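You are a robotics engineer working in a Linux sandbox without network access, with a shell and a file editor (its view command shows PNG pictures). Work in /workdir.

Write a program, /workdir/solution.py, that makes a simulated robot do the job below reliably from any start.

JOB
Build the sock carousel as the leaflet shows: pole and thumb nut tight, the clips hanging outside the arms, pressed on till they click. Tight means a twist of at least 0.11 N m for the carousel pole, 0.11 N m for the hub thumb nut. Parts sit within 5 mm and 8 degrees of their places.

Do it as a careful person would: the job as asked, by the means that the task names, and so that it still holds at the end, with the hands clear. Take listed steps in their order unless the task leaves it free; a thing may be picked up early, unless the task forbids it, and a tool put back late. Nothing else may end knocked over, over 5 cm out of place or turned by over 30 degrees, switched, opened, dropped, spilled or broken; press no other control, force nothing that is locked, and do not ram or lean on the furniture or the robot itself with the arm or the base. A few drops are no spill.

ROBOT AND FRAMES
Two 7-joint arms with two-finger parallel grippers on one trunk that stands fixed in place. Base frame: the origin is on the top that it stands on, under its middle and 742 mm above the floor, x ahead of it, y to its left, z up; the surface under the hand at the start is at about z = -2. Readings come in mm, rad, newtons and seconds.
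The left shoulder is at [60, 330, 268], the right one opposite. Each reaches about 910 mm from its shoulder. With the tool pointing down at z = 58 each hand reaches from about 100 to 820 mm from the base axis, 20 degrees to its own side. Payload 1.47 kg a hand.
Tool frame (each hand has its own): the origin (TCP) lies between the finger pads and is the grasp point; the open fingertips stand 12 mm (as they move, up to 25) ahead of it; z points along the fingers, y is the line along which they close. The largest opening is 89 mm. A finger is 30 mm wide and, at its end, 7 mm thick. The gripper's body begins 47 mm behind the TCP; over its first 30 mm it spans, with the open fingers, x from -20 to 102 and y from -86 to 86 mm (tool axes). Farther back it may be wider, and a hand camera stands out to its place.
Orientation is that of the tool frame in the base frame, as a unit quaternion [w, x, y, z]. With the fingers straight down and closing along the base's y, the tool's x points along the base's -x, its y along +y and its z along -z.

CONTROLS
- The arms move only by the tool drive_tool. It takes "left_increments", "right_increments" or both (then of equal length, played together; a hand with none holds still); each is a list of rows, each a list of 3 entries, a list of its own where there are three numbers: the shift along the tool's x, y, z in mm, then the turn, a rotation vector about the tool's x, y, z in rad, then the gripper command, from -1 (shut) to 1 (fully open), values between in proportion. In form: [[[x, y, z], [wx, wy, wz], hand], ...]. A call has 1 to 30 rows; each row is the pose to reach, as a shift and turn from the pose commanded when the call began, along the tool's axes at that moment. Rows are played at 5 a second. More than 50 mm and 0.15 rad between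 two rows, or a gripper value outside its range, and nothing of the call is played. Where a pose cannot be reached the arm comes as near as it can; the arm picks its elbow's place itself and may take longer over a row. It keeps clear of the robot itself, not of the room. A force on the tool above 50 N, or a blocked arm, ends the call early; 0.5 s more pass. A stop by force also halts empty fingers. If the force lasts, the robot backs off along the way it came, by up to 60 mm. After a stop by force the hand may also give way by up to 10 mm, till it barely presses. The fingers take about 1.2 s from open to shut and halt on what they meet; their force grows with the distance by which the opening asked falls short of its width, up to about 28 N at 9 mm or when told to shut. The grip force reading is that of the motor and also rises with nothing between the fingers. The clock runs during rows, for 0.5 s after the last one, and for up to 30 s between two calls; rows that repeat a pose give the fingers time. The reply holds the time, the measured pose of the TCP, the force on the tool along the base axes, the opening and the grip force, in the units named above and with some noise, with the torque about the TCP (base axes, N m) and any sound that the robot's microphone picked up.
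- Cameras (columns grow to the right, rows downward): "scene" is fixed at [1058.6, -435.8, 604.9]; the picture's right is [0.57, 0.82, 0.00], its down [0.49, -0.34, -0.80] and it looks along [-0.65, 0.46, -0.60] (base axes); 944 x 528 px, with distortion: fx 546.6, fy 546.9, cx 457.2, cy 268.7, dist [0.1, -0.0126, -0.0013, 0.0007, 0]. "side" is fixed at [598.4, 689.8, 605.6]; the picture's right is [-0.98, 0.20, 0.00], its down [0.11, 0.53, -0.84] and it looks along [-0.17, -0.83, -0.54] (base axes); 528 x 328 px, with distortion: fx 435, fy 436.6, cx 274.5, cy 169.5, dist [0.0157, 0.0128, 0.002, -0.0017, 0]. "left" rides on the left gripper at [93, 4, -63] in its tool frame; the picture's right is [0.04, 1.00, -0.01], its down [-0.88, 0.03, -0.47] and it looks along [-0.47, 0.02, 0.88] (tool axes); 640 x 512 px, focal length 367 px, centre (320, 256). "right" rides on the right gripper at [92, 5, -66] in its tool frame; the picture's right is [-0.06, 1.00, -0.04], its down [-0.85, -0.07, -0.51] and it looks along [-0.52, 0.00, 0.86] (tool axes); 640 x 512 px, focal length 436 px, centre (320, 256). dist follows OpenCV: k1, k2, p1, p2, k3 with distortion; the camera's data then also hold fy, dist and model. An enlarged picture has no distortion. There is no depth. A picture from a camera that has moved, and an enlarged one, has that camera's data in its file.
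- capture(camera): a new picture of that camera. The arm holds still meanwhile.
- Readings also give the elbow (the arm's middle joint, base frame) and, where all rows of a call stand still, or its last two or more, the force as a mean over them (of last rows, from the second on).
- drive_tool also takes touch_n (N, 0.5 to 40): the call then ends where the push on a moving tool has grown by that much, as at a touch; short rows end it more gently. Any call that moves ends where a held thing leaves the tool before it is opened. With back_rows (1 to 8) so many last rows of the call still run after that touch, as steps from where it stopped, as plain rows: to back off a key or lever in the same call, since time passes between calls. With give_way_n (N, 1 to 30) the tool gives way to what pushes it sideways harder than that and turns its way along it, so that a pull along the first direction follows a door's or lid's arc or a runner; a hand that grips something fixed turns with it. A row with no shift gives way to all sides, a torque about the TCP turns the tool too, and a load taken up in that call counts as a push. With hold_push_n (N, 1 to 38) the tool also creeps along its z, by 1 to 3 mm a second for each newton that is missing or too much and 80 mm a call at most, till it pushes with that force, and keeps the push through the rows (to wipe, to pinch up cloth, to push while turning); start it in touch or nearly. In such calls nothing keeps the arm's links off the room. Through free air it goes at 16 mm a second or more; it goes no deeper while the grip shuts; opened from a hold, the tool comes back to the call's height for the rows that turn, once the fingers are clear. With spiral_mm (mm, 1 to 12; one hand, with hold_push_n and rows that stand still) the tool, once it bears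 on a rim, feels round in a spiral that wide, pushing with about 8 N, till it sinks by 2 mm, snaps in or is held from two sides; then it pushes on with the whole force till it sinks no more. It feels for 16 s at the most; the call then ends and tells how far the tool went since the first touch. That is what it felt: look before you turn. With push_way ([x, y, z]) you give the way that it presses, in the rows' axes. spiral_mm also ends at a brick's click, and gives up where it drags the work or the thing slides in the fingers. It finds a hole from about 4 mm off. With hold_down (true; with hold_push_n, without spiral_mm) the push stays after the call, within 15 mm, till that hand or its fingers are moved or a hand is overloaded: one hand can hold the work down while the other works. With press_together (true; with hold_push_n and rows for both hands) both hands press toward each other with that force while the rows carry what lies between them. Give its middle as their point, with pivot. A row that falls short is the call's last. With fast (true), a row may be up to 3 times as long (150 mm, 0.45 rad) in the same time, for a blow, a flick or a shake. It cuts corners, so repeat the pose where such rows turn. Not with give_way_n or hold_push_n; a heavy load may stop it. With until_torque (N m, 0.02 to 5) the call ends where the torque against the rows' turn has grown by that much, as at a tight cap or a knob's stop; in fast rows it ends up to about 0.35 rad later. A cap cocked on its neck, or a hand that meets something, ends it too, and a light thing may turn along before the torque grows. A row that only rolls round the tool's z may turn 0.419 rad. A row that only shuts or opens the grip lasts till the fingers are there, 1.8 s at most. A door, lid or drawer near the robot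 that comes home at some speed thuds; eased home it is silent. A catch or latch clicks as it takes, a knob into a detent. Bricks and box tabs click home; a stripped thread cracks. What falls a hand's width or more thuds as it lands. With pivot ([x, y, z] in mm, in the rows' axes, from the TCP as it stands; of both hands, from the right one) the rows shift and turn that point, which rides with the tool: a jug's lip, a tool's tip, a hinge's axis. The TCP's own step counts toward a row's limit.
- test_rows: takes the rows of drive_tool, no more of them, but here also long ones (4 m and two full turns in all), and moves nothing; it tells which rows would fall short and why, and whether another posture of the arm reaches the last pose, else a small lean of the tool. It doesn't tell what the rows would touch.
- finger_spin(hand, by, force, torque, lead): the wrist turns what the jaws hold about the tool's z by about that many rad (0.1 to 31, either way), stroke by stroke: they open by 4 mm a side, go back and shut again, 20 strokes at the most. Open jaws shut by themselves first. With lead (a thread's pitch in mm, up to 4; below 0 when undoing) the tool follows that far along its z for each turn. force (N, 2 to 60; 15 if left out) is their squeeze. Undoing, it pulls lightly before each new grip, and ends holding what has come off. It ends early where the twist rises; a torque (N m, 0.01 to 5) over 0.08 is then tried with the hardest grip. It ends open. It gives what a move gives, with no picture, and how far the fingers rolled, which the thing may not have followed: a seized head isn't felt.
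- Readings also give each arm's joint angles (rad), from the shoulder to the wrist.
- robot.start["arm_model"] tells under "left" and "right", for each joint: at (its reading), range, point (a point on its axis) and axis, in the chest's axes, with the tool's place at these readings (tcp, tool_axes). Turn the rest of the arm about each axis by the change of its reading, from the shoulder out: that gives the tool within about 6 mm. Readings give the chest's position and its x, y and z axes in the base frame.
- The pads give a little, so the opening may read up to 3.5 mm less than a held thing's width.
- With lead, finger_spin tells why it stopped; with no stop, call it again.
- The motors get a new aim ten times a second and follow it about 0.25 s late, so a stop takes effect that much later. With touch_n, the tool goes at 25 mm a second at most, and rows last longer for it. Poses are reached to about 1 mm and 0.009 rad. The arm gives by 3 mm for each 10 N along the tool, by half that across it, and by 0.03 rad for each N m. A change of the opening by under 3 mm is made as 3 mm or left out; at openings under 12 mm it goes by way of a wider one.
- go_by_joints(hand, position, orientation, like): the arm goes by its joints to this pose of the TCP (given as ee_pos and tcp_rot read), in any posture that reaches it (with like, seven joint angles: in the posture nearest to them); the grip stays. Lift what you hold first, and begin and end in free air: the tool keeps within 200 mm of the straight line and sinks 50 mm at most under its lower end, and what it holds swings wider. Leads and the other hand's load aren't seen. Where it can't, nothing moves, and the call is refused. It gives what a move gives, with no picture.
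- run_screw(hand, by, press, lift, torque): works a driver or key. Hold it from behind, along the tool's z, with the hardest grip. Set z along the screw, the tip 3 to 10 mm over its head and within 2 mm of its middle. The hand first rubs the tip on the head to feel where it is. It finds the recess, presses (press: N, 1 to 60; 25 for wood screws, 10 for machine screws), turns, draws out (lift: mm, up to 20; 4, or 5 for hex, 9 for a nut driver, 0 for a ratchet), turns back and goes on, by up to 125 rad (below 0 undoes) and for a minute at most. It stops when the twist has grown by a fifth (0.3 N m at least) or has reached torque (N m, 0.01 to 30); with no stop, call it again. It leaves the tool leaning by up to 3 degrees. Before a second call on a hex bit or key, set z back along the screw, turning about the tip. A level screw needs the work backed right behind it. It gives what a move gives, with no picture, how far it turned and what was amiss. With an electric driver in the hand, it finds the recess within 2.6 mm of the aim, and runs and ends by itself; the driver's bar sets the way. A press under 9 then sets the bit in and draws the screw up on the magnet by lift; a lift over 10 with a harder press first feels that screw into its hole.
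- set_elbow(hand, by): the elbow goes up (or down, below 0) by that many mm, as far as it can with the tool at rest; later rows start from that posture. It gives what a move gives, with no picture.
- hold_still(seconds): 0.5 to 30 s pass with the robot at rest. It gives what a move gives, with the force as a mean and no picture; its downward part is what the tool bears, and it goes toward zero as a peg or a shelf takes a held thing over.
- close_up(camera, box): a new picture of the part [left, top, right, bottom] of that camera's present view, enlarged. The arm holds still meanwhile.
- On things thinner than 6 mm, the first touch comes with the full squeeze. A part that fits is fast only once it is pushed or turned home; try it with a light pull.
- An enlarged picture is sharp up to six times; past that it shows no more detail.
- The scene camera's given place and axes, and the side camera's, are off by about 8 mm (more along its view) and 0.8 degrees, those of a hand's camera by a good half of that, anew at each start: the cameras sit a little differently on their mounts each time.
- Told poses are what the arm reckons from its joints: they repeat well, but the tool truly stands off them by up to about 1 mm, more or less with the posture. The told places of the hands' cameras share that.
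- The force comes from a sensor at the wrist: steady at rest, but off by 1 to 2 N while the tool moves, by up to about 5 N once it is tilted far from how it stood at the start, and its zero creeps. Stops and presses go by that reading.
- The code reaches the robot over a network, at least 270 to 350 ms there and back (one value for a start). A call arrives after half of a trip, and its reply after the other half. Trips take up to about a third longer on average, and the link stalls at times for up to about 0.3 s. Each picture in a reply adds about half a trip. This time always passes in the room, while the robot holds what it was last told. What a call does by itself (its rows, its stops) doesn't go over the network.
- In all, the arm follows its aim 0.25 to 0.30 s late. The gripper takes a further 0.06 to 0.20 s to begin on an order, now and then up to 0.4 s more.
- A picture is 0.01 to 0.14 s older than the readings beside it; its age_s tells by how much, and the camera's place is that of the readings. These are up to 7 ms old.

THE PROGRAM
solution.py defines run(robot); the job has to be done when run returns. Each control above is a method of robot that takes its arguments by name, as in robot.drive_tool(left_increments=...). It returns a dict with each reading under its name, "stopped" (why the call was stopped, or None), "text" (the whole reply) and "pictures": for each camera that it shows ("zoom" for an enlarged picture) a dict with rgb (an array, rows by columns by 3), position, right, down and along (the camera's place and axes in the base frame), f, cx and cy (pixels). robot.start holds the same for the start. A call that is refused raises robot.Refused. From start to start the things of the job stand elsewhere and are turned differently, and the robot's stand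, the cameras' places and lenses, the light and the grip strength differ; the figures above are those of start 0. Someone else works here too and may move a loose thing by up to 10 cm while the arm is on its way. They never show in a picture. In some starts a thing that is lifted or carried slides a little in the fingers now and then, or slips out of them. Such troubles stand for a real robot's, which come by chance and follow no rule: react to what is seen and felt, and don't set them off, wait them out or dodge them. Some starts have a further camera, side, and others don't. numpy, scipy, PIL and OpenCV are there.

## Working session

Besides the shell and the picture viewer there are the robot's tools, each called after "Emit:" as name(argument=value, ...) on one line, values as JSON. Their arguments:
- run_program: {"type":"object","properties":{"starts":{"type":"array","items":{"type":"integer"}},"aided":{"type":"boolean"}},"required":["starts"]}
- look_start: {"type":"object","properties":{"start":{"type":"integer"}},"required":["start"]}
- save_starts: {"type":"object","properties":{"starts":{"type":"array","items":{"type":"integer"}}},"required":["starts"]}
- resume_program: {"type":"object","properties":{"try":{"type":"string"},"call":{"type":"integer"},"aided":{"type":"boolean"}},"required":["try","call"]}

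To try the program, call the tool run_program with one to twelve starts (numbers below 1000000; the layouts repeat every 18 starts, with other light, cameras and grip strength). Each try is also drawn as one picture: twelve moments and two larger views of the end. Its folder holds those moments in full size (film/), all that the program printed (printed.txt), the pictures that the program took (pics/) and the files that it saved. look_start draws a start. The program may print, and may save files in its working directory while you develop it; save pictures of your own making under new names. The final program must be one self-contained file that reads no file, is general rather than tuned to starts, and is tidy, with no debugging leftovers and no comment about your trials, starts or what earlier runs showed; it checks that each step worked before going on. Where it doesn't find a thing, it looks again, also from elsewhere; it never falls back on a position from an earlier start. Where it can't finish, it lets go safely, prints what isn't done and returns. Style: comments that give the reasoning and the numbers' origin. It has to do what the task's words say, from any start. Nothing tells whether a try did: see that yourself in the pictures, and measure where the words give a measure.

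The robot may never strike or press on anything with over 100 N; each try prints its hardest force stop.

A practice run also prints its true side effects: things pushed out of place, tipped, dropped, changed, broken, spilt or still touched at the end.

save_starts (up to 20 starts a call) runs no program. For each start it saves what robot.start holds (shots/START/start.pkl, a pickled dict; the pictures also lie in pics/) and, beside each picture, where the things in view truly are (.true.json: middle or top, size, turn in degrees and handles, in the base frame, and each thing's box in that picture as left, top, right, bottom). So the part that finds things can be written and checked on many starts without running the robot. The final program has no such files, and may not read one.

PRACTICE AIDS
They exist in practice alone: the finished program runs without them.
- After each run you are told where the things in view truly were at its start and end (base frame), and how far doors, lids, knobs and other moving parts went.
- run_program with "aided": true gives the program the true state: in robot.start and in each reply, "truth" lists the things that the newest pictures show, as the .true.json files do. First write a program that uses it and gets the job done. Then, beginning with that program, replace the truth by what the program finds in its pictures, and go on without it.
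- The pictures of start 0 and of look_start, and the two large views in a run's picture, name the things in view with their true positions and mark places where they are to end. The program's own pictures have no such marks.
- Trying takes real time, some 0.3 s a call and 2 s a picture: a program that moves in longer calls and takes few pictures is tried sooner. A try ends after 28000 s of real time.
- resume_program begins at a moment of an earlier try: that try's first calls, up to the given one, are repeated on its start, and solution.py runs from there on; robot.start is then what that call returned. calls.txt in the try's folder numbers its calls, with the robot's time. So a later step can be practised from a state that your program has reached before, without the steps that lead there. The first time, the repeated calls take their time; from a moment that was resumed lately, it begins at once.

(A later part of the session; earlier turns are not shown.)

```bash
cd /workdir && cat src/e_fit.py src/e_spot.py src/f_parts.py src/g_scene.py | grep -v '^ *note('
```

```text
# --------------------------------------------------------------------------
# Matching the edges of a shape to the edges in pictures.
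# --------------------------------------------------------------------------

FIXED = 1e-4    # the sigma of a parameter that a fit is to leave alone


class Shape:
    """Solids with sample points every pitch mm along their edges. colour tells, from 0 to 1,
    how well pixel colours suit the thing."""

    def __init__(self, solids, pitch, colour=None):
        self.solids, self.colour = solids, colour
        self.bulk = [s for s in solids if not s.hole]
        rows = [row for k, s in enumerate(solids) for row in self.edge_samples(k, s, pitch)]
        self.core, self.along, self.face_a, self.face_b, self.radius, self.flank, self.owner = (
            np.array(column) for column in zip(*rows))
        self.rim = np.array([solids[k].hole for k in self.owner])
        low, high = np.min([s.low for s in self.bulk], 0), np.max([s.high for s in self.bulk], 0)
        self.middle, self.size = (low + high) / 2, norm(high - low)

    @staticmethod
    def edge_samples(owner, s, pitch):
        """Rows: the centre of the rounding, the edge's direction, the normals of its two faces,
        the rounding's radius, which flank of a cylinder it is (0 for a true edge), and its solid."""
        def spread(length, least, thinning=6):
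            # Long straight edges are thinned out, or they would drown the ends, which alone fix the place along them.
            n = max(least, int(round(min(length / pitch, 7 + length / pitch / thinning))))
            return (np.arange(n) + 0.5) / n * 2 - 1

        core, inward, rows = s.half - s.fillet, -1 if s.hole else 1, []
        if s.round:
            for angle, end in itertools.product(np.pi * spread(2 * np.pi * s.half[0], 16, 1), (-1, 1)):
                out = heading(angle)
                rows.append((out * core[0] + EZ * end * core[2], np.cross(EZ, out), EZ * end, out * inward, s.fillet, 0))
            for t, flank in itertools.product(spread(2 * core[2], 3), () if s.hole else (-1, 1)):
                rows.append((EZ * t * core[2], EZ, EX, EY, s.half[0], flank))
        else:
            E = np.eye(3)
            for i, j, k in ((0, 2, 1), (1, 2, 0)) if s.hole else ((0, 2, 1), (1, 2, 0), (2, 0, 1)):
                for t, a, b in itertools.product(spread(2 * core[i], 4), (-1, 1), (-1, 1)):
                    rows.append(((E[i] * t * 0.95 + E[j] * a + E[k] * b) * core, E[i], E[j] * a, E[k] * b * inward,
                                 s.fillet, 0))
        R = s.T[:3, :3]
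        return [(apply(s.T, c), R @ t, R @ a, R @ b, r, flank, owner) for c, t, a, b, r, flank in rows]

    def contour(self, eye):
        """Where each sample shows as an edge from the eye, the way out of the solid there,
        whether it faces the eye, and whether it is a silhouette and not a crease."""
        sight = unit(eye - self.core)
        a, b = (self.face_a * sight).sum(1) > 0, (self.face_b * sight).sum(1) > 0
        side, corner = unit(np.cross(self.along, sight)), (self.face_a + self.face_b) * np.sqrt(0.5)
        side *= np.where(self.flank != 0, self.flank, np.sign((side * corner).sum(1)))[:, None]
        silhouette = (a != b) | (self.flank != 0)
        facing = np.where(self.rim, (self.face_a * sight).sum(1) > 0.15, a | b | silhouette)
        return self.core + self.radius[:, None] * np.where(silhouette[:, None], side, corner), side, facing, silhouette

    def visible(self, view, T, others=()):
        """Indices of the samples that show in the view, and which of them border on the background."""
        eye = np.linalg.solve(T[:3, :3], view.eye - T[:3, 3])
        points, side, facing, silhouette = self.contour(eye)
        index = np.flatnonzero(facing)
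        for k, s in enumerate(self.solids):
            if not s.hole:
                index = index[~s.hides(points[index], eye, -0.1 - 0.3 * s.fillet) | (self.owner[index] == k)]
        if len(index):
            index = index[view.shows(apply(T, points[index]), others, 3)]
        beside = points[index] + 0.8 * side[index]
        behind = beside + unit(beside - eye) * self.size
        return index, silhouette[index] & ~self.rim[index] & ~hidden(behind, eye, self.bulk)


class Edges:
    """The picture's edges that lie within reach (mm) of a shape's edges, with the shape at T."""

    def __init__(self, view, shape, T, reach, visible):
        self.index, self.outer = visible
        points, side, _, _ = shape.contour(np.linalg.solve(T[:3, :3], view.eye - T[:3, 3]))
        self.points = points[self.index]
        self.pixels = view.project(apply(T, self.points))
        along = unit(view.project(apply(T, self.points + 0.1 * shape.along[self.index])) - self.pixels)
        outward = view.project(apply(T, self.points + 0.1 * side[self.index])) - self.pixels
        self.normal = along[:, ::-1] * (1, -1)
        self.normal *= np.where((self.normal * outward).sum(1) < 0, -1, 1)[:, None]
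        self.scale = view.px_per_mm(apply(T, self.points.mean(0)))
        self.reach = max(reach * self.scale, 1.2)
        level = int(max(0, np.ceil(np.log2(self.reach / 7))))
        count = int(self.reach * 1.5 / 2 ** level) + 4
        across = np.arange(-count, count + 1) * 2.0 ** level
        line = self.pixels[:, None] + across[:, None] * self.normal[:, None]
        left, mid, right = (view.sample(line + t * 2 ** level * along[:, None], level) for t in (-1.5, 0, 1.5))
        colour = (left + mid + right) / 3
        # Contrast is taken relative to the brightness, so that edges in shadow count too.
        light = colour[:, 1:-1].mean(-1) + 60
        step = norm(colour[:, 2:] - colour[:, :-2]) / light
        slant = norm(right - left)[:, 1:-1] / (1.5 * light)
        before, peak, after = step[:, :-2], step[:, 1:-1], step[:, 2:]
        worth = np.sqrt(np.maximum(peak - 1.2 * slant[:, 1:-1] - 0.012, 0)) * ((peak >= before) & (peak > after))
        sharp = worth.copy()
        if shape.colour is not None:
            suits = shape.colour(colour[self.outer])
            worth[self.outer] *= (0.15 + suits[:, :-4]) * (1.4 - suits[:, 4:])
        at = across[2:-2] + 2 ** level * 0.5 * (before - after) / np.minimum(before - 2 * peak + after, -1e-6)
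        worth *= np.exp(-np.minimum((at / self.reach) ** 2, 20))
        best = np.arange(len(worth)), worth.argmax(1)
        self.found = worth[best] > 1e-3
        self.offset = np.where(self.found, at[best], 0)
        self.strength = np.minimum(sharp[best] / 0.25, 1) * self.found

    def weights(self):
        return self.strength * np.where(self.outer, 1.0, 0.5) / (1 + (self.offset / (0.45 * self.reach)) ** 2) ** 2


def align(terms, sigma, reaches, slack=None):
    """Finds the parameters x, about zero within sigma, that lay the shapes' edges on the pictures'.
    A term is (view, shape, place, others): place(x) is the shape's pose as that view sees it, and the
    others may hide it. Each of the reaches (mm) is one round, from coarse to fine. slack maps views to
    how far (mm) their cameras may stand off their told places; those cameras are moved to where they fit."""
    slack = slack or {}
    n, loose = len(sigma), list(slack)
    sigma = np.concatenate([sigma, np.repeat([slack[view] for view in loose], 3)])
    x, steps, visible = np.zeros(len(sigma)), np.diag(sigma[:n] * 1e-3), {}
    for count, reach in enumerate(reaches):
        H, g = np.diag(sigma ** -2.0), -x / sigma ** 2
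        for k, (view, shape, place, others) in enumerate(terms):
            T = place(x[:n])
            if count % 3 == 0:
                visible[k] = shape.visible(view, T, others)
            if len(visible[k][0]) < 4:
                continue
            edges = Edges(view, shape, T, reach, visible[k])
            moved, used = [place(x[:n] + step) for step in steps], list(range(n))
            if view in slack:
                moved += [shift(*-axis * slack[view] * 1e-3) @ T for axis in np.eye(3)]
                used += [n + 3 * loose.index(view) + i for i in range(3)]
            moved = np.array(moved)
            pixels = view.project(edges.points @ moved[:, :3, :3].transpose(0, 2, 1) + moved[:, None, :3, 3])
            J = ((pixels - edges.pixels) * edges.normal).sum(-1) / (sigma[used, None] * 1e-3)
            weighted = J * edges.weights() / edges.reach ** 2
            H[np.ix_(used, used)] += weighted @ J.T
            g[used] += weighted @ edges.offset
        change = np.linalg.solve(H, g)
        x += change
        for view, move in zip(loose, change[n:].reshape(-1, 3)):
            view.T = shift(*move) @ view.T
    return x[:n]


def about(T, pivot):
    """The function that moves the pose T by six parameters, turning it round its point pivot."""
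    there, back = T @ shift(*pivot), shift(*-np.asarray(pivot, float))
    return lambda x: nudged(there, x) @ back


def narrowing(first, last):
    rounds = max(2, int(np.ceil(np.log(first / last) / np.log(1.45))) + 1)
    return [first, *np.geomspace(first, last, rounds)]


def fit(views, shape, T, first=3.0, last=0.4, sigma=(10, 10, 10, 0.3, 0.3, 0.3), others=(), slack=None):
    """The pose near T, up to about first mm off, at which the shape fits the views."""
    place = about(T, shape.middle)
    return place(align([(view, shape, place, others) for view in views], sigma, narrowing(first, last), slack))


def edge_counts(views, shape, T, within, others):
    """How many of the shape's visible edge samples the pictures bear out, and of how many."""
    met, total = 0.0, 8.0
    for view in views:
        visible = shape.visible(view, T, others)
        if len(visible[0]) >= 4:
            edges = Edges(view, shape, T, within, visible)
            weight = np.where(edges.outer | shape.rim[edges.index], 1.0, 0.4)
            met += (weight * edges.strength * (np.abs(edges.offset) < edges.reach)).sum()
            total += weight.sum()
    return met, total


def support(views, shape, T, within=0.5, others=()):
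    return np.divide(*edge_counts(views, shape, T, within, others))


def overlap(shape, T, solids):
    """How deep the shape at T would reach into the solids."""
    points = apply(T, shape.core)
    return -min([s.distance(points).min() for s in solids] + [0])


def best_fit(views, shape, guesses, first, last, others=(), sigma=(10, 10, 10, 0.3, 0.3, 0.3), mated=False):
    """Fits the shape from each of the guesses: the support and the pose of the fit that explains
    most. The share alone would favour a pose that shows few edges, like a hub upside down.
    Unless it is mated with them, a pose that reaches into the others counts half."""
    fits = [fit(views, shape, T, first, last, sigma, others) for T in guesses]
    met, total = np.array([edge_counts(views, shape, T, last, others) for T in fits]).T
    met *= [0.5 if not mated and overlap(shape, T, others) > 3 else 1 for T in fits]
    best = np.argmax(met / total * met ** 0.5)
    return met[best] / total[best], fits[best]


# --------------------------------------------------------------------------
# Spotting things anywhere on the table. The pictures are laid over each other
# on level planes; an outline comes out sharp only on the plane where it lies.
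# --------------------------------------------------------------------------

def level_map(views, colour, origin, cells, step, least):
    """Three maps of a plane that at least so many views show: two hold the direction of the
    edges there, as a vector at twice their angle, and the third how well the colour suits."""
    x, y = np.meshgrid(*(np.arange(n, dtype=np.float32) * step for n in cells))
    slope, suits, count = np.zeros(x.shape + (3,), np.complex64), np.zeros_like(x), np.zeros_like(x)
    for view in views:
        pixels = view.project(origin + np.dstack([x, y, 0 * x]))
        seen = cv2.erode(view.clear_at(pixels), None)
        if seen.any():
            rows, columns = np.nonzero(seen)
            area = np.s_[rows.min():rows.max() + 1, columns.min():columns.max() + 1]
            coarse = np.log2(step * view.f / (view.eye[2] - origin[2]))
            rgb = view.sample(pixels[area], int(max(0, coarse - 0.3)))
            change = cv2.Sobel(rgb, -1, 1, 0) + 1j * cv2.Sobel(rgb, -1, 0, 1)
            slope[area] += change * (seen[area] / (4 * rgb[..., 1] + 240))[..., None]
            suits[area] += colour(rgb) * seen[area]
            count += seen
    share = (count >= least) / np.maximum(count, 1)
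    doubled = (slope ** 2).sum(-1) * share ** 2
    # A step of a tenth in brightness counts about half as much as the strongest.
    doubled /= np.abs(doubled) + 0.012
    return np.dstack([doubled.real, doubled.imag, suits * share]).astype(np.float32)


def stencil(outline, angle, step):
    """What level_map shows of a solid's outline turned by the angle, weighted to score 1 at a perfect match."""
    reach = int(norm(outline.half[:2]) / step) + 5
    x, y = np.meshgrid(*[np.arange(-reach, reach + 1) * step] * 2)
    cells_out = outline.placed(turn(EZ, angle)).distance(np.dstack([x, y, 0 * x])) / step
    down, across = np.gradient(cells_out)
    line, inside, around = np.exp(-(cells_out / 0.8) ** 2), cells_out < -0.5, (cells_out > 1) & (cells_out < 4)
    doubled = line * (across + 1j * down) ** 2 / line.sum()
    return np.float32(np.dstack([doubled.real, doubled.imag, inside / inside.sum() - 0.5 * around / around.sum()]) / 2)


def spots(views, colour, size, levels, around, radius, most, step=2.0, least=2):
    """The likeliest places within the radius for a level rectangle of that size (length, width),
    or a disc (diameter,), the best first: (score, pose of its middle)."""
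    outline = box(*size, 1000) if len(size) == 2 else rod(*size, (-500, 500))
    angles = np.arange(0, np.pi, 5 * step / size[0]) if len(size) == 2 else [0.0]
    stencils = [stencil(outline, angle, step) for angle in angles]
    corner, cells = np.asarray(around[:2]) - radius, (2 * np.broadcast_to(radius, 2) / step).astype(int)
    best, which = np.zeros(cells[::-1], np.float32), np.zeros(cells[::-1], int)
    for i, z in enumerate(levels):
        rim = len(stencils[0]) // 2
        maps = np.pad(level_map(views, colour, np.append(corner, z), cells, step, least), [(rim, rim)] * 2 + [(0, 0)])
        for j, pattern in enumerate(stencils):
            score = cv2.matchTemplate(maps, pattern, cv2.TM_CCORR)
            which[score > best] = i * len(angles) + j
            np.maximum(best, score, out=best)
    peaks = np.argwhere((best == ndimage.maximum_filter(best, int(min(size) / step) | 1)) & (best > 0.1))
    found = []
    for row, column in sorted(peaks, key=lambda cell: -best[tuple(cell)]):
        i, j = divmod(which[row, column], len(angles))
        T = shift(*corner + (column * step, row * step), levels[i]) @ turn(EZ, angles[j])
        if all(outline.placed(other).distance(T[:3, 3]) > 0 for _, other in found):
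            found.append((best[row, column], T))
        if len(found) == most:
            break
    return found


# --------------------------------------------------------------------------
# The parts. Sizes are measured from close pictures of a full-size kit; each
# kit has one scale for all of them, which is measured anew at the start.
# --------------------------------------------------------------------------

def ramp(x, low, high):
    return np.clip((x - low) / (high - low), 0, 1)


# How well colours suit a material, from 0 to 1. Red over blue is about 1.4 for the board; the
# orange plastic has 2.7 or more, and 1.5 or more of red over green. The added counts damp the grain.

def wooden(rgb):
    warmth = (rgb[..., 0] + 6) / (rgb[..., 2] + 6)
    return ramp(warmth, 1.18, 1.32) * ramp(warmth, 3.0, 2.4)


def orange(rgb):
    r, g, b = np.moveaxis(rgb + 6, -1, 0)
    return ramp(r / g * np.sqrt(r / b), 1.62, 2.1)


def teal(rgb):
    return ramp((rgb[..., 1] + 6) / (rgb[..., 0] + 6), 1.15, 1.4)


def grey(rgb):
    r, g, b = np.moveaxis(rgb + 12, -1, 0)
    return ramp(np.minimum(np.minimum(r, g), b) / np.maximum(np.maximum(r, g), b), 0.68, 0.84)


def pale(rgb):
    return grey(rgb) * ramp(rgb[..., 2], 20, 220)


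def dark(rgb):
    return grey(rgb) * ramp(rgb[..., 1], 160, 60)


Grasp = namedtuple("Grasp", "T width cost")

# A way to lie: the size of the face that shows from above, how high over the
# table that face may be, and the poses that the part may have, seen from it.
Lie = namedtuple("Lie", "size heights poses")


def lie(size, heights, middle, depth, ups, along=EX, turns=(0, 180), slopes=(0,)):
    """The part's point middle is depth under the face, one of its axes ups is up, and along is the face's length."""
    return Lie(size, heights, [shift(z=-depth) @ turn(EZ, angle * DEG) @ turn(EY, slope * DEG) @ inv(frame(middle, up, along))
                               for up in ups for angle in turns for slope in slopes])


class Kind:
    """A kind of part, in its own frame: z is up when it is fitted, and the origin is where it seats.
    round_ says that its turn about z does not matter. Each of the pinches is a box between two
    faces that the pads may close on, along the box's y. proof is the least share of its edges
    that pictures must bear out."""

    def __init__(self, name, count, scale, solids, colour, pinches, lies, round_=False, pitch=2.0, proof=0.5):
        self.name, self.count, self.round, self.proof = name, count, round_, proof
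        self.shape = Shape([s.scaled(scale) for s in solids], pitch, colour)
        self.solids = self.shape.bulk
        self.balls = np.vstack([Solid(s.T, np.maximum(s.half, 4), s.round).balls(10) for s in self.solids])
        self.lies = [Lie(np.multiply(size, scale), np.multiply(heights, scale),
                         [pose(T[:3, :3], T[:3, 3] * scale) for T in poses]) for size, heights, poses in lies]
        # The turns that leave it looking much the same.
        levels = [[T for T in poses if np.abs(T[2, :3]).max() > 0.999] for _, _, poses in self.lies]
        self.flips = [np.eye(4)] + [inv(poses[0]) @ T for poses in levels for T in poses[1:]]
        rows = sorted((row for pinch, cost in pinches for row in self.grasps_on(pinch.scaled(scale), cost)),
                      key=lambda row: row[2])
        self.grasps = [Grasp(*row) for row in rows]

    def twins(self, T):
        """The poses that are as good as T."""
        return [T @ turn(EZ, angle) for angle in np.arange(0, 360 if self.round else 1, 22.5) * DEG]

    def give_up(self, grasp):
        """Drops a grasp, and those much like it, with which the pads have caught a wider bit of the part."""
        self.grasps = [g for g in self.grasps if np.abs((g.T - grasp.T)[:3, 2:] / (0.2, 3)).max() > 1]

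    def grasps_on(self, pinch, cost):
        """Rows of (tool pose, width, cost). Good grasps have much of the pads on the part,
        come from above, and lie near the line along which the part is pushed home."""
        width, half = 2 * pinch.half[1], pinch.half
        tip = tip_reach(width)
        face = np.array(list(itertools.product(np.linspace(-1, 1, 21), [0], np.linspace(-1, 1, 21)))) * half
        gripper = np.vstack([s.balls(12) for s in finger_solids(width + 2) + palm_solids(shift(z=-500))])
        sites = [np.linspace(-1, 1, int(h / 9) + 1) * (h - 12) if h > 20 else [0] for h in half[::2]]
        rows = []
        # At the end of the arm's reach the lean has to be just right.
        angles = np.array([*range(0, 181, 15), 22, 26, 36] if self.round else [*range(0, 360, 15), 22, -22]) * DEG
        for x, z, angle, depth, aside in itertools.product(
                *sites, angles, (-2, -0.5, 1, 2.5, 4, 6, 10, 16), [0] if half[::2].max() > 20 else (0, -9, 9, -12, 12)):
            tool = shift(x, 0, z) @ turn(EY, angle + np.pi) @ shift(aside, 0, depth - tip)
            p = apply(inv(tool), face)
            touching = face[(np.abs(p[:, 0]) < 14) & (p[:, 2] < tip - 1) & (p[:, 2] > tip - 34)]
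            bite = min(np.ptp(touching[:, ::2], axis=0) / np.minimum(2 * half[::2], 14)) if len(touching) else 0
            # A round part must be held past its middle, or it would be squeezed out.
            if bite > 0.29 and (not self.round or np.ptp(touching[:, 0]) > 1.7 * half[0]):
                tool, touching = pinch.T @ tool, apply(pinch.T, touching)
                lever, spread = norm(touching.mean(0)[:2]), norm(touching - touching.mean(0)).mean()
                area = len(touching) / len(face) * 4 * half[0] * half[2]
                slant = np.arccos(np.clip(-tool[2, 2], -1, 1))
                rows += [(tool @ turn(EZ, flip), width, cost + lever / 60 + 1 / spread + 2 / np.sqrt(area) + 0.4 * slant
                          + 0.2 / min(bite, 1) + 0.02 * abs(aside) + 0.005 * depth) for flip in (0, np.pi)]
        free = room(carried(gripper, [row[0] for row in rows]), self.solids, 2) > 0
        return [row for row, ok in zip(rows, free) if ok]


def hub_solids():
    sockets = [box((13.85, 22.15), 8.3, (5, 20), hole=True).placed(turn(EZ, k * np.pi / 3)) for k in range(6)]
    return [rod(56, (0, 20)), rod(8.4, (0, 20), hole=True), *sockets]


def base_solids():
    return [rod(136, (0, 10.75), 2.3), rod(28, (15.7, 15.8)), rod(24, (24.8, 25.8)), rod(8, (25, 38.9)),
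            rod(6, (39.4, 39.9))]


def make_kinds(scale):
    return {kind.name: kind for kind in (
        Kind("base", 1, scale, base_solids(), grey, [], [lie([136], [11, 21], 5 * EZ, 5, [EZ], turns=[0])],
             round_=True, pitch=3.0, proof=0.4),
        Kind("hub", 1, scale, hub_solids(), orange, [(box(4, 56, (0, 20)), 0)],
             [lie([56], [20, 30], 10 * EZ, 10, [EZ, -EZ], turns=(0, 20, 40)),
              lie([56, 20], [33, 43], 10 * EZ, 5, [EY])], round_=True),
        Kind("cover", 1, scale, [rod(56, (0, 3.45), 0.8), rod(22, (2.5, 11.2), 0.5), rod(8.4, (0, 11.2), hole=True)],
             orange, [(box(4, 22, (3.5, 11.2)), 0), (box(4, 56, (0, 3.45)), 0)],
             [lie([56], [4, 13, 21], 2 * EZ, 1, [EZ, -EZ], turns=[0])], round_=True),
        Kind("nut", 1, scale, [rod(30, (4.3, 15), 0.8), rod(20, (0, 5.3), 0.3), rod(9, (0, 15), hole=True)],
             dark, [(box(4, 30, (4.3, 15)), 0), (box(4, 20, (0, 4.3)), 0.5)],
             [lie([30], [11, 17, 23], 10 * EZ, 3, [EZ, -EZ], turns=(0, 90), slopes=(-22, 0, 22)),
              lie([30, 12], [20, 30], 9 * EZ, 5, [EY])], round_=True),
        Kind("pole", 1, scale, [rod(18, (0, 169.7), 0.5), rod(7.8, (168, 222.7), 0.9)], grey, [(box(10, 18, (50, 140)), 0)],
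             [lie([168, 18], [9, 19, 28], 84 * EZ, 0, [EX], EZ, slopes=(-5, 0, 5))], round_=True, proof=0.4),
        Kind("arm", 6, scale, [box((-4, 95), 12, (0, 10), 1.1), box(8, 8, (-15, 1), 0.3),
                               box((85.5, 90.5), 5, (9, 17), 0.3)], pale,
             [(box((4, 94), 12, (0, 10)), 0), (box((10, 82), 10, 12).placed(shift(z=5) @ turn(EX, np.pi / 2)), 0),
              (box(8, 8, (-15, 0)).placed(turn(EZ, np.pi / 2)), 2), (box(8, 8, (-15, 0)), 2)],
             [lie([99, 12], [11, 20, 29, 38, 47], (45.5, 0, 5), 4, [EZ, EY, -EY, -EZ], slopes=(-12, 0, 12))]),
        Kind("clip", 6, scale, [box((-7, 23), 14, (8.3, 13), 0.8), box(14, 14, (0, 9.3), 0.5),
                                box((9.4, 13.1), 12.2, (-15, 9.3), 0.4), box((18.4, 22.2), 12.2, (-15, 9.3), 0.4),
                                box((9.4, 22.2), 12.2, (-32, -14), 0.4), box((11, 21), 11, (-44, -31), 1.5)], teal,
             [(box(14, 30, (0, 13)).placed(shift(8) @ turn(EZ, np.pi / 2)), 0), (box((-7, 15), 14, (0, 13)), 0.7),
              (box(12.2, 12.8, (-32, -10)).placed(shift(15.8) @ turn(EZ, np.pi / 2)), 1.5),
              (box((9.4, 22.2), 12.2, (-32, -10)), 1.5)],
             [lie([30, 14], [57, 65, 73], (8, 0, 13), 0, [EZ]),
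              lie([55, 14], [12, 22], (15.8, 0, -15), 6, [EY, -EY, -EX], EZ),
              lie([53, 14], [22, 32], (22, 0, -15), 0, [EX], EZ, slopes=(-22, 22))], proof=0.4))}


class Part:
    """One part. It is loose, then held, set on its seat, made fast, and fitted once pictures
    show it in its place. From "set" on, seat is that place as seen from the part parent."""

    def __init__(self, kind, T, state="loose"):
        self.kind, self.T, self.state = kind, T, state
        self.parent, self.seat, self.taken_from, self.tries = None, None, T, 0

    @property
    def middle(self):
        return apply(self.T, self.kind.shape.middle)

    def solids(self):
        return placed(self.kind.solids, self.T)


# --------------------------------------------------------------------------
# What stands where.
# --------------------------------------------------------------------------

def board_solids():
    """The work board and what is built on it, with x toward the clips and z = 0 on its top:
    the board, the arms' two rails (one with room for pegs), the clips' rail, and the pole's two rests."""
    rest = [box(8, 40, (0, 8)), box(8, (9.5, 15.5), (0, 18.5)), box(8, (-15.5, -9.5), (0, 18.5))]
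    rails = [box(x, (-95, 135), (0, 18)) for x in ((-312, -305), (-297, -290), (-223.5, -213.5))]
    return [box(720, (-110, 150), (-10, 0)), *rails, box((107, 344), (-49, -33), (0, 46)),
            *placed(rest, shift(149, 110)), *placed(rest, shift(257, 110))]


def leaflet_solid():
    """The leaflet's plate, from the middle of its lower edge, leaning toward +y."""
    return box(423, (0, 303), (-1.5, 0)).placed(turn(EX, 60 * DEG))


def turns_with_hub(part):
    return part.kind.name in ("hub", "arm", "clip")


class Scene:
    """All that is known of the table. Until it has been seen, all under the leaflet's height is shunned."""

    def __init__(self):
        self.scale, self.kinds, self.parts = 0.97, make_kinds(0.97), []
        self.table, self.board, self.leaflet = 10.0, None, None
        self.lost, self.sought, self.bumps = [], None, []
        self.furniture, self.watchers = [box((170, 2000), 4000, (0, 280))], []
        # The fence shuts off the room behind the robot, which no picture shows, and its post, which leans back.
        self.fence = [box((-2000, -90), 4000, (-200, 300)), box((-2000, -300), 4000, 4000), box((-2000, 0), 160, 4000)]

    def solids(self, without=()):
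        """The table, the robot's post, the furniture, and the parts that no hand holds."""
        return [box(4000, 4000, (self.table - 200, self.table)), rod(120, (-50, 1200)), *self.furniture,
                *(s for part in self.parts if part.state != "held" and part not in without for s in part.solids())]

    def obstacles(self):
        """What a travelling arm keeps clear of: the solids, the places where
        it has met something, and the seats on which a lost part may have stayed."""
        return self.solids() + self.bumps + [s for part in self.lost if part.parent and self.lacks(part.kind.name)
                                             for s in placed(part.kind.solids, part.parent.T @ part.seat)]

    def built(self):
        return [part for part in self.parts if part.state not in ("loose", "held")]

    def wheel(self):
        """The solids of the hub and of all that it carries. It spins at the lightest touch."""
        return [s for part in self.built() if turns_with_hub(part) for s in part.solids()]

    def having(self, name, *states):
        return [part for part in self.parts if part.kind.name == name and (not states or part.state in states)]

    def lacks(self, name):
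        return self.kinds[name].count - len(self.having(name))

    def strike_off(self, part):
        self.parts.remove(part)
        self.lost.append(part)
        self.sought = None
```

```bash
cd /workdir && cat src/i_grasp.py src/j_survey.py | grep -v '^ *note('; grep -rn "on_level" src dev/*.py | head -5
```

```text
# --------------------------------------------------------------------------
# Choosing grasps.
# --------------------------------------------------------------------------

PLAY = 9.0      # the jaws stand this much wider than a part when they come and go
WIDE = 50.0     # or this much, where they can't come square to it
BACK = 40.0     # they come and go straight along the fingers for this far
LIFT = 60.0     # a part is first raised by this much, which clears the rails and the spindle
HOVER = 25.0    # and it arrives this far over what it goes on

Station = namedtuple("Station", "cost hand grasp opening tool q target")


def raised(hand, tools, lift):
    """The tool poses raised by lift; at the end of the arm's reach, also drawn in so as to need no more of it."""
    wrists, tools = hand.chain.to_wrist(tools), np.array(tools)
    excess = np.maximum(norm(wrists + lift * EZ) - np.maximum(norm(wrists), 700), 0)
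    tools[..., :3, 3] += lift * EZ - excess[..., None] * unit(wrists)
    return tools


def stations(hand, grasps, poses, solids, lift, play=PLAY):
    """The ways for the hand to hold a part at one of the poses with one of the grasps, the best first.
    The open fingers must come and go freely, and the hand must be able to rise by lift."""
    if not len(grasps) or not len(poses):
        return []
    tools = (np.array(poses)[None] @ np.array([g.T for g in grasps])[:, None]).reshape(-1, 4, 4)
    widths = np.repeat([g.width for g in grasps], len(poses))
    # The wrist reaches 725 mm from the shoulder at the most.
    index = np.flatnonzero(norm(hand.chain.to_wrist(tools)) < 725)
    for barred in hand.barred:
        index = index[np.abs((tools[index] - barred) / (0.3, 0.3, 0.3, 15)).max((1, 2)) > 1]
    free = np.full(len(tools), 6.0)
    # The first test takes only every ninth ball, to weed out most of the grasps cheaply.
    for wider, back, up, stride in ((play, 0, 0, 9), (play, 0, 0, 1), (0, 0, 0, 1), (play, BACK / 3, 0, 1),
                                    (play, BACK, 0, 1), (0, 0, lift / 5, 1), (0, 0, lift / 2, 1), (0, 0, lift, 1)):
        for width in np.unique(widths[index]):
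            some = index[widths[index] == width]
            balls = carried(hand.balls(width + wider, True)[::stride], shift(z=up) @ tools[some] @ shift(z=-back))
            free[some] = np.minimum(free[some], room(balls, solids, 6))
        index = index[free[index] > 1.0]
    ways = [(k, q) for k, some in zip(index, hand.chain.postures(tools[index]) if len(index) else ()) for q in some]
    if not ways:
        return []
    index, Q = (np.array(column) for column in zip(*ways))
    gripper, parked = hand.balls(widths.max() + play), hand.other.whole_body(hand.other.rest_posture())
    good = hand.clearance(Q, solids, gripper, parked, at_work=True) > 12
    for away in (tools[index] @ shift(z=-BACK), raised(hand, tools[index], lift)):
        beside, reached = hand.chain.solve(away, Q)
        good &= reached & (np.abs(beside - Q).max(1) < 0.7)
        good &= hand.clearance(beside, solids, gripper, parked, at_work=True) > 12
    found = []
    for k, q in zip(index[good], Q[good]):
        grasp = grasps[k // len(poses)]
        found.append(Station(grasp.cost + 1.2 / free[k] + hand.chain.strain(q), hand, grasp, grasp.width + play,
                             tools[k], q, k % len(poses)))
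    return sorted(found, key=lambda station: station.cost)


def shy_stations(hand, grasps, poses, solids, lift, play=PLAY):
    """The same stations, rated also by how far under 28 mm the arm's room from the wheel gets."""
    found = stations(hand, grasps, poses, solids, lift, play)
    if not found:
        return []
    tools, Q = np.array([station.tool for station in found]), np.array([station.q for station in found])
    free = np.min([hand.room_from(hand.scene.wheel(), hand.chain.solve(there, Q)[0])
                   for there in (tools, tools @ shift(z=-BACK), raised(hand, tools, lift))], 0)
    rated = [station._replace(cost=station.cost + (max(28 - gap, 0) / 20) ** 2) for station, gap in zip(found, free)]
    return sorted(rated, key=lambda station: station.cost)


def best_of_each(found):
    """Of the stations, only the best one for each grasp."""
    return sorted({id(s.grasp): s for s in found[::-1]}.values(), key=lambda station: station.cost)


def batches(kind):
    size = 12 if kind.round else 60
    return [kind.grasps[first:first + size] for first in range(0, len(kind.grasps), size)]


def beside_grasp(giver, kind, held, grasps):
    """Those of the grasps with which the other hand can come to a part while the giver holds it and then leaves."""
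    grasps = [Grasp(T @ g.T, g.width, g.cost) for g in grasps for T in kind.twins(np.eye(4))[::2]]
    for comes, leaves in ((0, 0), (BACK / 2, 0), (BACK, 0), (0, BACK / 2), (0, BACK)):
        solids = [s for wider in (0, PLAY) for s in giver.solids(held.T @ shift(z=-leaves), held.width + wider)]
        kept = []
        for width in {g.width for g in grasps}:
            some = [g for g in grasps if g.width == width]
            balls = np.vstack([giver.other.balls(width + wider, True) for wider in (0, PLAY)])
            # Each of the two arms may stand a millimetre off its told place.
            free = room(carried(balls, [g.T @ shift(z=-comes) for g in some]), solids, 8)
            kept += [Grasp(g.T, g.width, g.cost + 1 / gap) for g, gap in zip(some, free) if gap > 2.5]
        grasps = kept
    return sorted(grasps, key=lambda g: g.cost)


def meeting(giver, held, grasp):
    """The two stations at which the other hand can take over with the grasp, over the middle of the table; or None."""
    taker, solids = giver.other, giver.scene.solids()
    # Each gripper is to point from its own side toward the other.
    axes = frame(np.zeros(3), held.T[:3, 2] - grasp.T[:3, 2] + 0.002 * (grasp.T - held.T)[:3, 3], held.T[:3, 0])
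    poses = [frame((x, 0, z), taker.chain.shoulder - giver.chain.shoulder, EX) @ turn(EZ, angle * DEG) @ inv(axes)
             for x in (300, 400, 500) for z in (160, 260, 420) for angle in range(0, 360, 30)
             if min(s.distance(np.array([x, 0, z])) for s in solids) > 110]
    gives, takes = shy_stations(giver, [held], poses, solids, 0), shy_stations(taker, [grasp], poses, solids, 0)
    pairs = [(give, take) for give in gives for take in takes if give.target == take.target]
    for give, take in sorted(pairs, key=lambda pair: pair[0].cost + pair[1].cost + pair[0].tool[2, 3] / 400):
        if all(a.hand.clearance(a.q, solids, a.hand.balls(a.opening), b.hand.chain.balls(b.q) + b.hand.berth)[0] > 16
               for a, b in ((give, take), (take, give))):
            return give, take
    return None


def passing(giver, kind, held, finals, builder):
    """The meeting that comes next on the way to the builder's holding the part by one of the finals; or None.
    If the builder has it now, the other hand must take it so that it can give it back."""
    if giver is not builder:
        grasps = beside_grasp(giver, kind, held, finals)[:4]
    else:
        grasps = beside_grasp(giver, kind, held, kind.grasps[::1 + len(kind.grasps) // 300])
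        grasps = [(g.cost + back[0].cost, k, g) for k, g in enumerate(grasps[::1 + len(grasps) // 40])
                  for back in [beside_grasp(giver.other, kind, g, finals)] if back]
        grasps = [g for _, _, g in sorted(grasps)[:6]]
    for grasp in grasps:
        pair = meeting(giver, held, grasp)
        if pair and (giver is not builder or passing(giver.other, kind, grasp, finals, builder)):
            return pair
    return None


# --------------------------------------------------------------------------
# The survey: the board, the camera's true place, and every part.
# --------------------------------------------------------------------------

def nearest_views(views, point, count=4):
    """The views that show the point largest."""
    showing = [view for view in views if view.shows(point + 15 * np.array([EX, EY, -EX, -EY]), border=5).all()]
    return sorted(showing, key=lambda view: norm(view.eye - point) / view.f)[:count]


def mean_likeness(views, colour, points):
    values = [colour(view.sample(view.project(points)[None]))[0][view.shows(points)] for view in views]
    return np.concatenate(values + [[0]]).mean()


def overview(hand):
    """Looks over the whole table from high up, and finds the board and the leaflet roughly."""
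    scene, side, views = hand.scene, np.sign(hand.chain.shoulder[1]), []
    hand.other.rest()
    for x, y in ((450, 550), (700, 330), (480, 300), (280, 220), (280, -130), (480, 0), (700, 0)):
        views += hand.look_round(np.array([x, side * y, 0.0]), 580, 1, 78)
    if not views:
        raise Trouble("the hand can't look over the table")
    hand.white = grey_point(views)
    for view in views:
        view.white = hand.white
    score, board = (spots(views, wooden, (690, 252), [8], (450, 0), (650, 800), 1, 8, 1) + [(0, None)])[0]
    if score < 0.4:
        raise Trouble("the board is not to be seen")
    # The clips' rail tells the board's ends apart.
    half = np.array(list(itertools.product(range(80, 350, 6), range(-130, 130, 6), [50])))
    board = max(board, board @ turn(EZ, np.pi), key=lambda T: mean_likeness(views, teal, apply(T, half)))
    scene.board = board @ shift(-4, -19)
    scene.leaflet = find_leaflet(views, scene.board @ shift(z=-10), 6)
    scene.furniture = [box((-430, 430), (-150, 220), (0, 75)).placed(scene.board)]
    return views


def find_leaflet(views, beside, within):
    """The leaflet stands somewhere behind the board and faces it."""
    shape = Shape([leaflet_solid()], 10)
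    guesses = [beside @ shift(x, y) @ turn(EZ, angle * DEG)
               for x in range(-120, 151, 45) for y in (190, 230, 270) for angle in range(-36, 25, 12)]
    return best_fit(views, shape, guesses, 30, within, sigma=(50, 50, 5, 1e-3, 1e-3, 0.2))[1]


def unburied(shape, T, solids):
    """The pose T, raised by up to 12 mm if that frees the shape from the solids: a spot's level is no surer."""
    return next((shift(z=z) @ T for z in (0, 4, 8, 12) if overlap(shape, shift(z=z) @ T, solids) < 3), T)


def right_way_up(kind, views, T, within, others):
    """The support and the pose of a part that is at T but may be turned over or end for end."""
    return best_fit(views, kind.shape, [T @ flip for flip in kind.flips], 2.5, within, others)


def recognise(kind, views, table, around, radius, most, within, others=()):
    """What may be parts of this kind within the radius: (support, pose), the likeliest first."""
    found, colour = [], kind.shape.colour
    for size, heights, poses in kind.lies:
        levels = np.add.outer(table, heights).ravel()
        for score, spot in spots(views, colour, size, levels, around, radius, most, 2.0, min(len(views), 2)):
            near = nearest_views(views, spot[:3, 3], 6)
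            face = apply(spot, np.outer(np.linspace(-0.4, 0.4, 9) * size[0], EX))
            if score > 0.3 and mean_likeness(near, colour, face) > 0.25:
                guesses = [unburied(kind.shape, spot @ T, others) for T in poses]
                sure, T = best_fit(near, kind.shape, guesses, 3.5 + min(size) / 12, within, others)
                if score > 0.55 and sure < kind.proof + 0.1:
                    # A fit that reaches far may be drawn to a neighbour's edges.
                    sure, T = max((sure, T), best_fit(near, kind.shape, guesses, 2, within, others), key=lambda result: result[0])
                if 0.3 < sure < 0.7:
                    sure, T = right_way_up(kind, near, T, within, others)
                found.append((sure + 0.3 * score, len(found), sure, T))
    return [entry[2:] for entry in sorted(found, reverse=True)]


def colour_guesses(shape, views, point):
    """The poses near the point, turned any way at all, that put most of the shape on its colour.
    The best of many random ones are bettered by ever smaller random steps."""
    random, points = np.random.default_rng(0), shape.core[::len(shape.core) // 40] - shape.middle

    def cover(R, at):
        places = points @ R.reshape(-1, 3, 3).transpose(0, 2, 1) + at.reshape(-1, 1, 3)
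        return sum(shape.colour(view.sample(view.project(places), 1)).mean(1) for view in views).reshape(at.shape[:-1])

    R, at = Rotation.random(4000, 0).as_matrix(), point + random.normal(0, shape.size / 6, (4000, 3))
    best = np.argsort(cover(R, at))[-40:]
    for spread in np.geomspace(0.6, 0.04, 8):
        steps = random.normal(0, spread, (2, 40, 60, 3)) * np.linspace(0, 1, 60)[:, None] ** 0.5
        R = Rotation.from_rotvec(steps[0].reshape(-1, 3)).as_matrix().reshape(40, 60, 3, 3) @ R[best][:, None]
        at = at[best][:, None] + steps[1] * shape.size / 5
        best = np.arange(40), cover(R, at).argmax(1)
    R, at = R[best], at[best]
    return [pose(R[k], at[k]) @ shift(*-shape.middle) for k in np.argsort(cover(R, at))[-8:]]


def recognise_leaning(scene, kind, views, level, around, radius):
    """Like recognise, for a part that has fallen and leans on something at any angle."""
    shape, found, others = kind.shape, [], scene.solids()
    points = [T[:3, 3] for _, T in spots(views, shape.colour, [min(kind.lies[0].size)], level + np.arange(12, 50, 12), around, radius, 40)]
    points = [point for point in points if all(s.distance(point) > 10 for part in scene.having(kind.name) for s in part.solids())]
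    for point in points[:8]:
        near = nearest_views(views, point, 6)
        if mean_likeness(near, shape.colour, point[None]) > 0.4:
            _, T = best_fit(near, shape, colour_guesses(shape, near, point), 3.5, 0.5, others)
            found.append(right_way_up(kind, near, T, 0.5, others))
    return sorted(found, key=lambda result: -result[0])


def seen_alone(kind, view, point):
    """How sure one picture is of such a part near the point, and its pose there. Before
    the camera is calibrated the pictures disagree, and depths are off by centimetres."""
    return (recognise(kind, [view], (-40, -20, 0, 20), point, 55, 2, 0.6) + [(0, None)])[0]


def orange_discs(scene, views):
    """Where the hub and the cover lie, the one that is more like the hub first."""
    def vote(point):
        return np.median([seen_alone(scene.kinds["hub"], view, point)[0] for view in nearest_views(views, point)] or [0])

    discs = spots(views, orange, [54], [10, 20, 30], scene.board[:3, 3], 450, 3, 3)
    return sorted((T[:3, 3] for _, T in discs), key=vote, reverse=True)[:2]


def calibrate(hand, views, point):
    """Finds the camera's true place and the kit's scale from pictures of the hub, which has the
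    crispest edges. Near and far pictures tell the scale from a shift along the camera's axis.
    Tells whether the hub was at the point."""
    scene, kind = hand.scene, hand.scene.kinds["hub"]
    top = 2 * kind.shape.middle
    close = hand.look_round(point, 220, 4, 70, 55, roll=True)
    close += hand.look_round(point, 320, 8 - len(close), 50, 55, roll=True)
    alone = [(sure, view, T) for view in close for sure, T in [seen_alone(kind, view, point)] if sure > 0.6]
    if len(alone) < 4:
        return False
    # The camera is told to about 5 mm and half a degree.
    doubt = np.array([5, 5, 5, 0.01, 0.01, 0.01])

    def misses(x):
        """How far each picture's line of sight to the hub passes the point x[6:], with the camera moved by x[:6]."""
        return np.concatenate([0.3 * x[:6] / doubt] + [
            250 * (unit(apply(inv(view.T) @ T, top)) - unit(apply(inv(nudged(view.T, x[:6])), x[6:])))
            for _, view, T in alone])

    def moved(x):
        return nudged(T, x[6:12]) @ np.diag([1 + x[12]] * 3 + [1])

    def term(view):
        return view, kind.shape, lambda x: view.T @ inv(nudged(view.T, x[:6])) @ moved(x), ()

    def move_cameras(x):
        for view in views + close:
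            view.T = nudged(view.T, x[:6])

    x = least_squares(misses, np.append(np.zeros(6), point), loss="soft_l1", x_scale=np.append(doubt, [5] * 3)).x
    T = pose(max(alone, key=lambda entry: entry[0])[2][:3, :3], x[6:]) @ shift(*-top)
    move_cameras(x)
    for some, first in ((close, 3), (close + nearest_views(views, point, 6), 0.8)):
        x = align([term(view) for view in some], [*doubt, 5, 5, 5, 0.1, 0.1, 0.1, 0.04], narrowing(first, 0.25) + [0.25])
        T = moved(x)
        move_cameras(x)
    fix = inv(close[0].told) @ close[0].T
    if support(close, kind.shape, T, 0.3) < 0.55:
        for view in views:
            view.T = view.told @ hand.fix
        return False
    hand.fix, hand.calibrated, scene.scale = fix, True, scene.scale * norm(T[:3, 0])
    scene.kinds = make_kinds(scene.scale)
    views += close
    scene.parts = [Part(scene.kinds["hub"], frame(T[:3, 3], T[:3, 2], T[:3, 0]))]
    return True


def find_base(scene, views):
    kind = scene.kinds["base"]
    for _, spot in spots(views, grey, kind.lies[0].size, [5, 15, 25], scene.board[:3, 3], 220, 2, 4, 1):
        T = fit(views, kind.shape, spot @ shift(z=-7), 15, 0.5, (15, 15, 15, FIXED, FIXED, FIXED))
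        if support(views, kind.shape, T, 1.0) > kind.proof:
            return T
    raise Trouble("the base is not to be seen")


def refine_camera(hand, views, things):
    """The hub alone leaves the camera's roll a little unsure, so this fits it to larger things
    too, given as (shape, pose). Returns their poses as the views then have them."""
    def term(view, k):
        shape, T = things[k]
        return view, shape, lambda x: view.T @ inv(nudged(view.T, x[:6])) @ shift(*x[6:].reshape(-1, 3)[k]) @ T, ()

    x = align([term(view, k) for view in views for k in range(len(things))],
              [1, 1, 1, 0.005, 0.005, 0.01] + [2, 2, 2] * len(things), narrowing(2, 0.4))
    for view in views:
        view.T = nudged(view.T, x[:6])
    hand.fix = inv(views[0].told) @ views[0].T
    return [shift(*move) @ T for move, (_, T) in zip(x[6:].reshape(-1, 3), things)]


def measure_fixtures(hand, views):
    """Fits the base, the board and the leaflet. The base gives the board's height best."""
    scene, (hub,) = hand.scene, hand.scene.having("hub")
    base, board = find_base(scene, views), Shape([s.scaled(scene.scale) for s in board_solids()], 4)
    guesses = [pose(scene.board[:3, :3], (*T[:2, 3], base[2, 3])) @ turn(EZ, angle * DEG)
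               for T in (base, scene.board) for angle in range(-6, 7, 2)]
    _, T = best_fit(views, board, guesses, 12, 0.7, sigma=(20, 20, FIXED, FIXED, FIXED, 0.1))
    T, base, hub.T = refine_camera(hand, views, [(board, T), (scene.kinds["base"].shape, base), (hub.kind.shape, hub.T)])
    scene.board = shift(z=(base - T)[2, 3]) @ T
    if support(views, board, T, 0.7) < 0.35:
        raise Trouble("the board is not as it should be")
    scene.leaflet = fit(views, Shape([leaflet_solid()], 10), scene.leaflet, 20, 1.5, (20, 20, 10, 0.03, FIXED, 0.1))
    scene.table = scene.board[2, 3] - 10.5
    # The leaflet has a flat foot behind it, and each of the robot's arms stands on a plate.
    scene.furniture = placed(board.solids, scene.board) + placed([leaflet_solid(), box(423, (0, 150), (0, 3))], scene.leaflet)
    scene.furniture += [box(130, 130, (-30, 0)).placed(shift(*arm.chain.shoulder[:2])) for arm in (hand, hand.other)]
    # A higher bench with things on it stands beyond the end of the board where the arms lie.
    scene.fence.append(box((-2000, -650), (-600, 250), (-200, 330)).placed(scene.board))
    scene.parts.append(Part(scene.kinds["base"], base, "fitted"))


def vacant(scene, kind, T, without=()):
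    """Whether a part at T would be another one than those that are known."""
    return all(norm(part.middle - apply(T, kind.shape.middle)) > 9 for part in scene.parts if part not in without)


def find_parts(scene, views, around, radius, level, doubt=0.0):
    """Adds the missing parts that the views show within the radius, lying on or a little over the level.
    The kinds come in such an order that a place is taken before a likeness could claim it.
    doubt raises the bar, for views that may well not show the part at all."""
    def admit(kind, found, bar):
        for sure, T in found:
            if (scene.lacks(kind.name) and sure > bar and vacant(scene, kind, T)
                    and overlap(kind.shape, T, scene.solids()) < 3 and not adopt(scene, kind, T)):
                scene.parts.append(Part(kind, T))

    for kind in scene.kinds.values():
        if scene.lacks(kind.name):
            admit(kind, recognise(kind, views, level, around, radius, 2 * kind.count + 3, 0.5, scene.solids()), kind.proof + doubt)
    for kind in scene.kinds.values():
        if scene.lacks(kind.name):
            admit(kind, recognise_leaning(scene, kind, views, level, around, radius), kind.proof + 0.15)


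def tour(hand, stops=((-300, -40), (-300, 130), (330, 30), (150, 40), (-60, 40)), distance=350, elevation=68):
    """Three pictures of each of the stops, given as places on the board; by default they cover it and its margins."""
    points = apply(hand.scene.board, [(x, y, 10) for x, y in stops])
    return [view for point in points if point[0] > 60 for view in hand.look_round(point, distance, 3, elevation)]


def place_watcher(watcher, hand):
    """Finds a fixed camera's true place from the board and the parts. Tells whether that worked."""
    scene, (base,) = hand.scene, hand.scene.having("base")
    view, pivot = watcher.snap(base.middle, 280, hand), shift(*base.middle)
    # Its told place and direction put things up to 40 mm off, so begin with the base alone.
    guesses = [shift(x, y) @ base.T for x, y in itertools.product(range(-50, 51, 25), repeat=2)]
    _, T = best_fit([view], base.kind.shape, guesses, 15, 1.0, sigma=(20, 20, *[FIXED] * 4))
    view.T = shift(*(base.T - T)[:3, 3]) @ view.T
    things = [(part.kind.shape, part.T, scene.solids([part])) for part in scene.parts]
    things.append((Shape([s.scaled(scene.scale) for s in board_solids()], 4), scene.board, ()))
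    x = align([(view, shape, lambda x, T=T: nudged(pivot, x) @ inv(pivot) @ T, others) for shape, T, others in things],
              (10, 10, 10, 0.015, 0.015, 0.015), narrowing(12, 0.6))
    watcher.whole.T = view.T = pivot @ inv(nudged(pivot, x)) @ view.T
    met, total = np.sum([edge_counts([view], shape, T, 0.8, others) for shape, T, others in things], 0)
    return met / total > 0.45


def survey(hand):
    """Finds everything, and returns the hand that is nearer to the board: it does the building."""
    scene = hand.scene
    views = overview(hand)
    if norm(hand.other.chain.shoulder - scene.board[:3, 3]) < norm(hand.chain.shoulder - scene.board[:3, 3]) - 50:
        hand = hand.other
        views = overview(hand)
    views += tour(hand)
    if not any(calibrate(hand, views, point) for point in orange_discs(scene, views)):
        raise Trouble("the hub can't be made out")
    measure_fixtures(hand, views)
    find_parts(scene, views, scene.board[:3, 3], 500, scene.table)
    hand.rest()
    watchers = [Watcher(hand.robot, name) for name in ("scene", "side") if name in hand.robot.start["pictures"]]
    # Enlarged six times, a camera should give two pixels to the millimetre.
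    scene.watchers = [each for each in watchers if each.whole.px_per_mm(scene.board[:3, 3]) > 0.33 and place_watcher(each, hand)]
    return hand


src/d_view.py:32:    def on_level(self, pixels, z):
dev/sol_b1.py:369:    def on_level(self, pixels, z):
dev/sol_b2.py:373:    def on_level(self, pixels, z):
```

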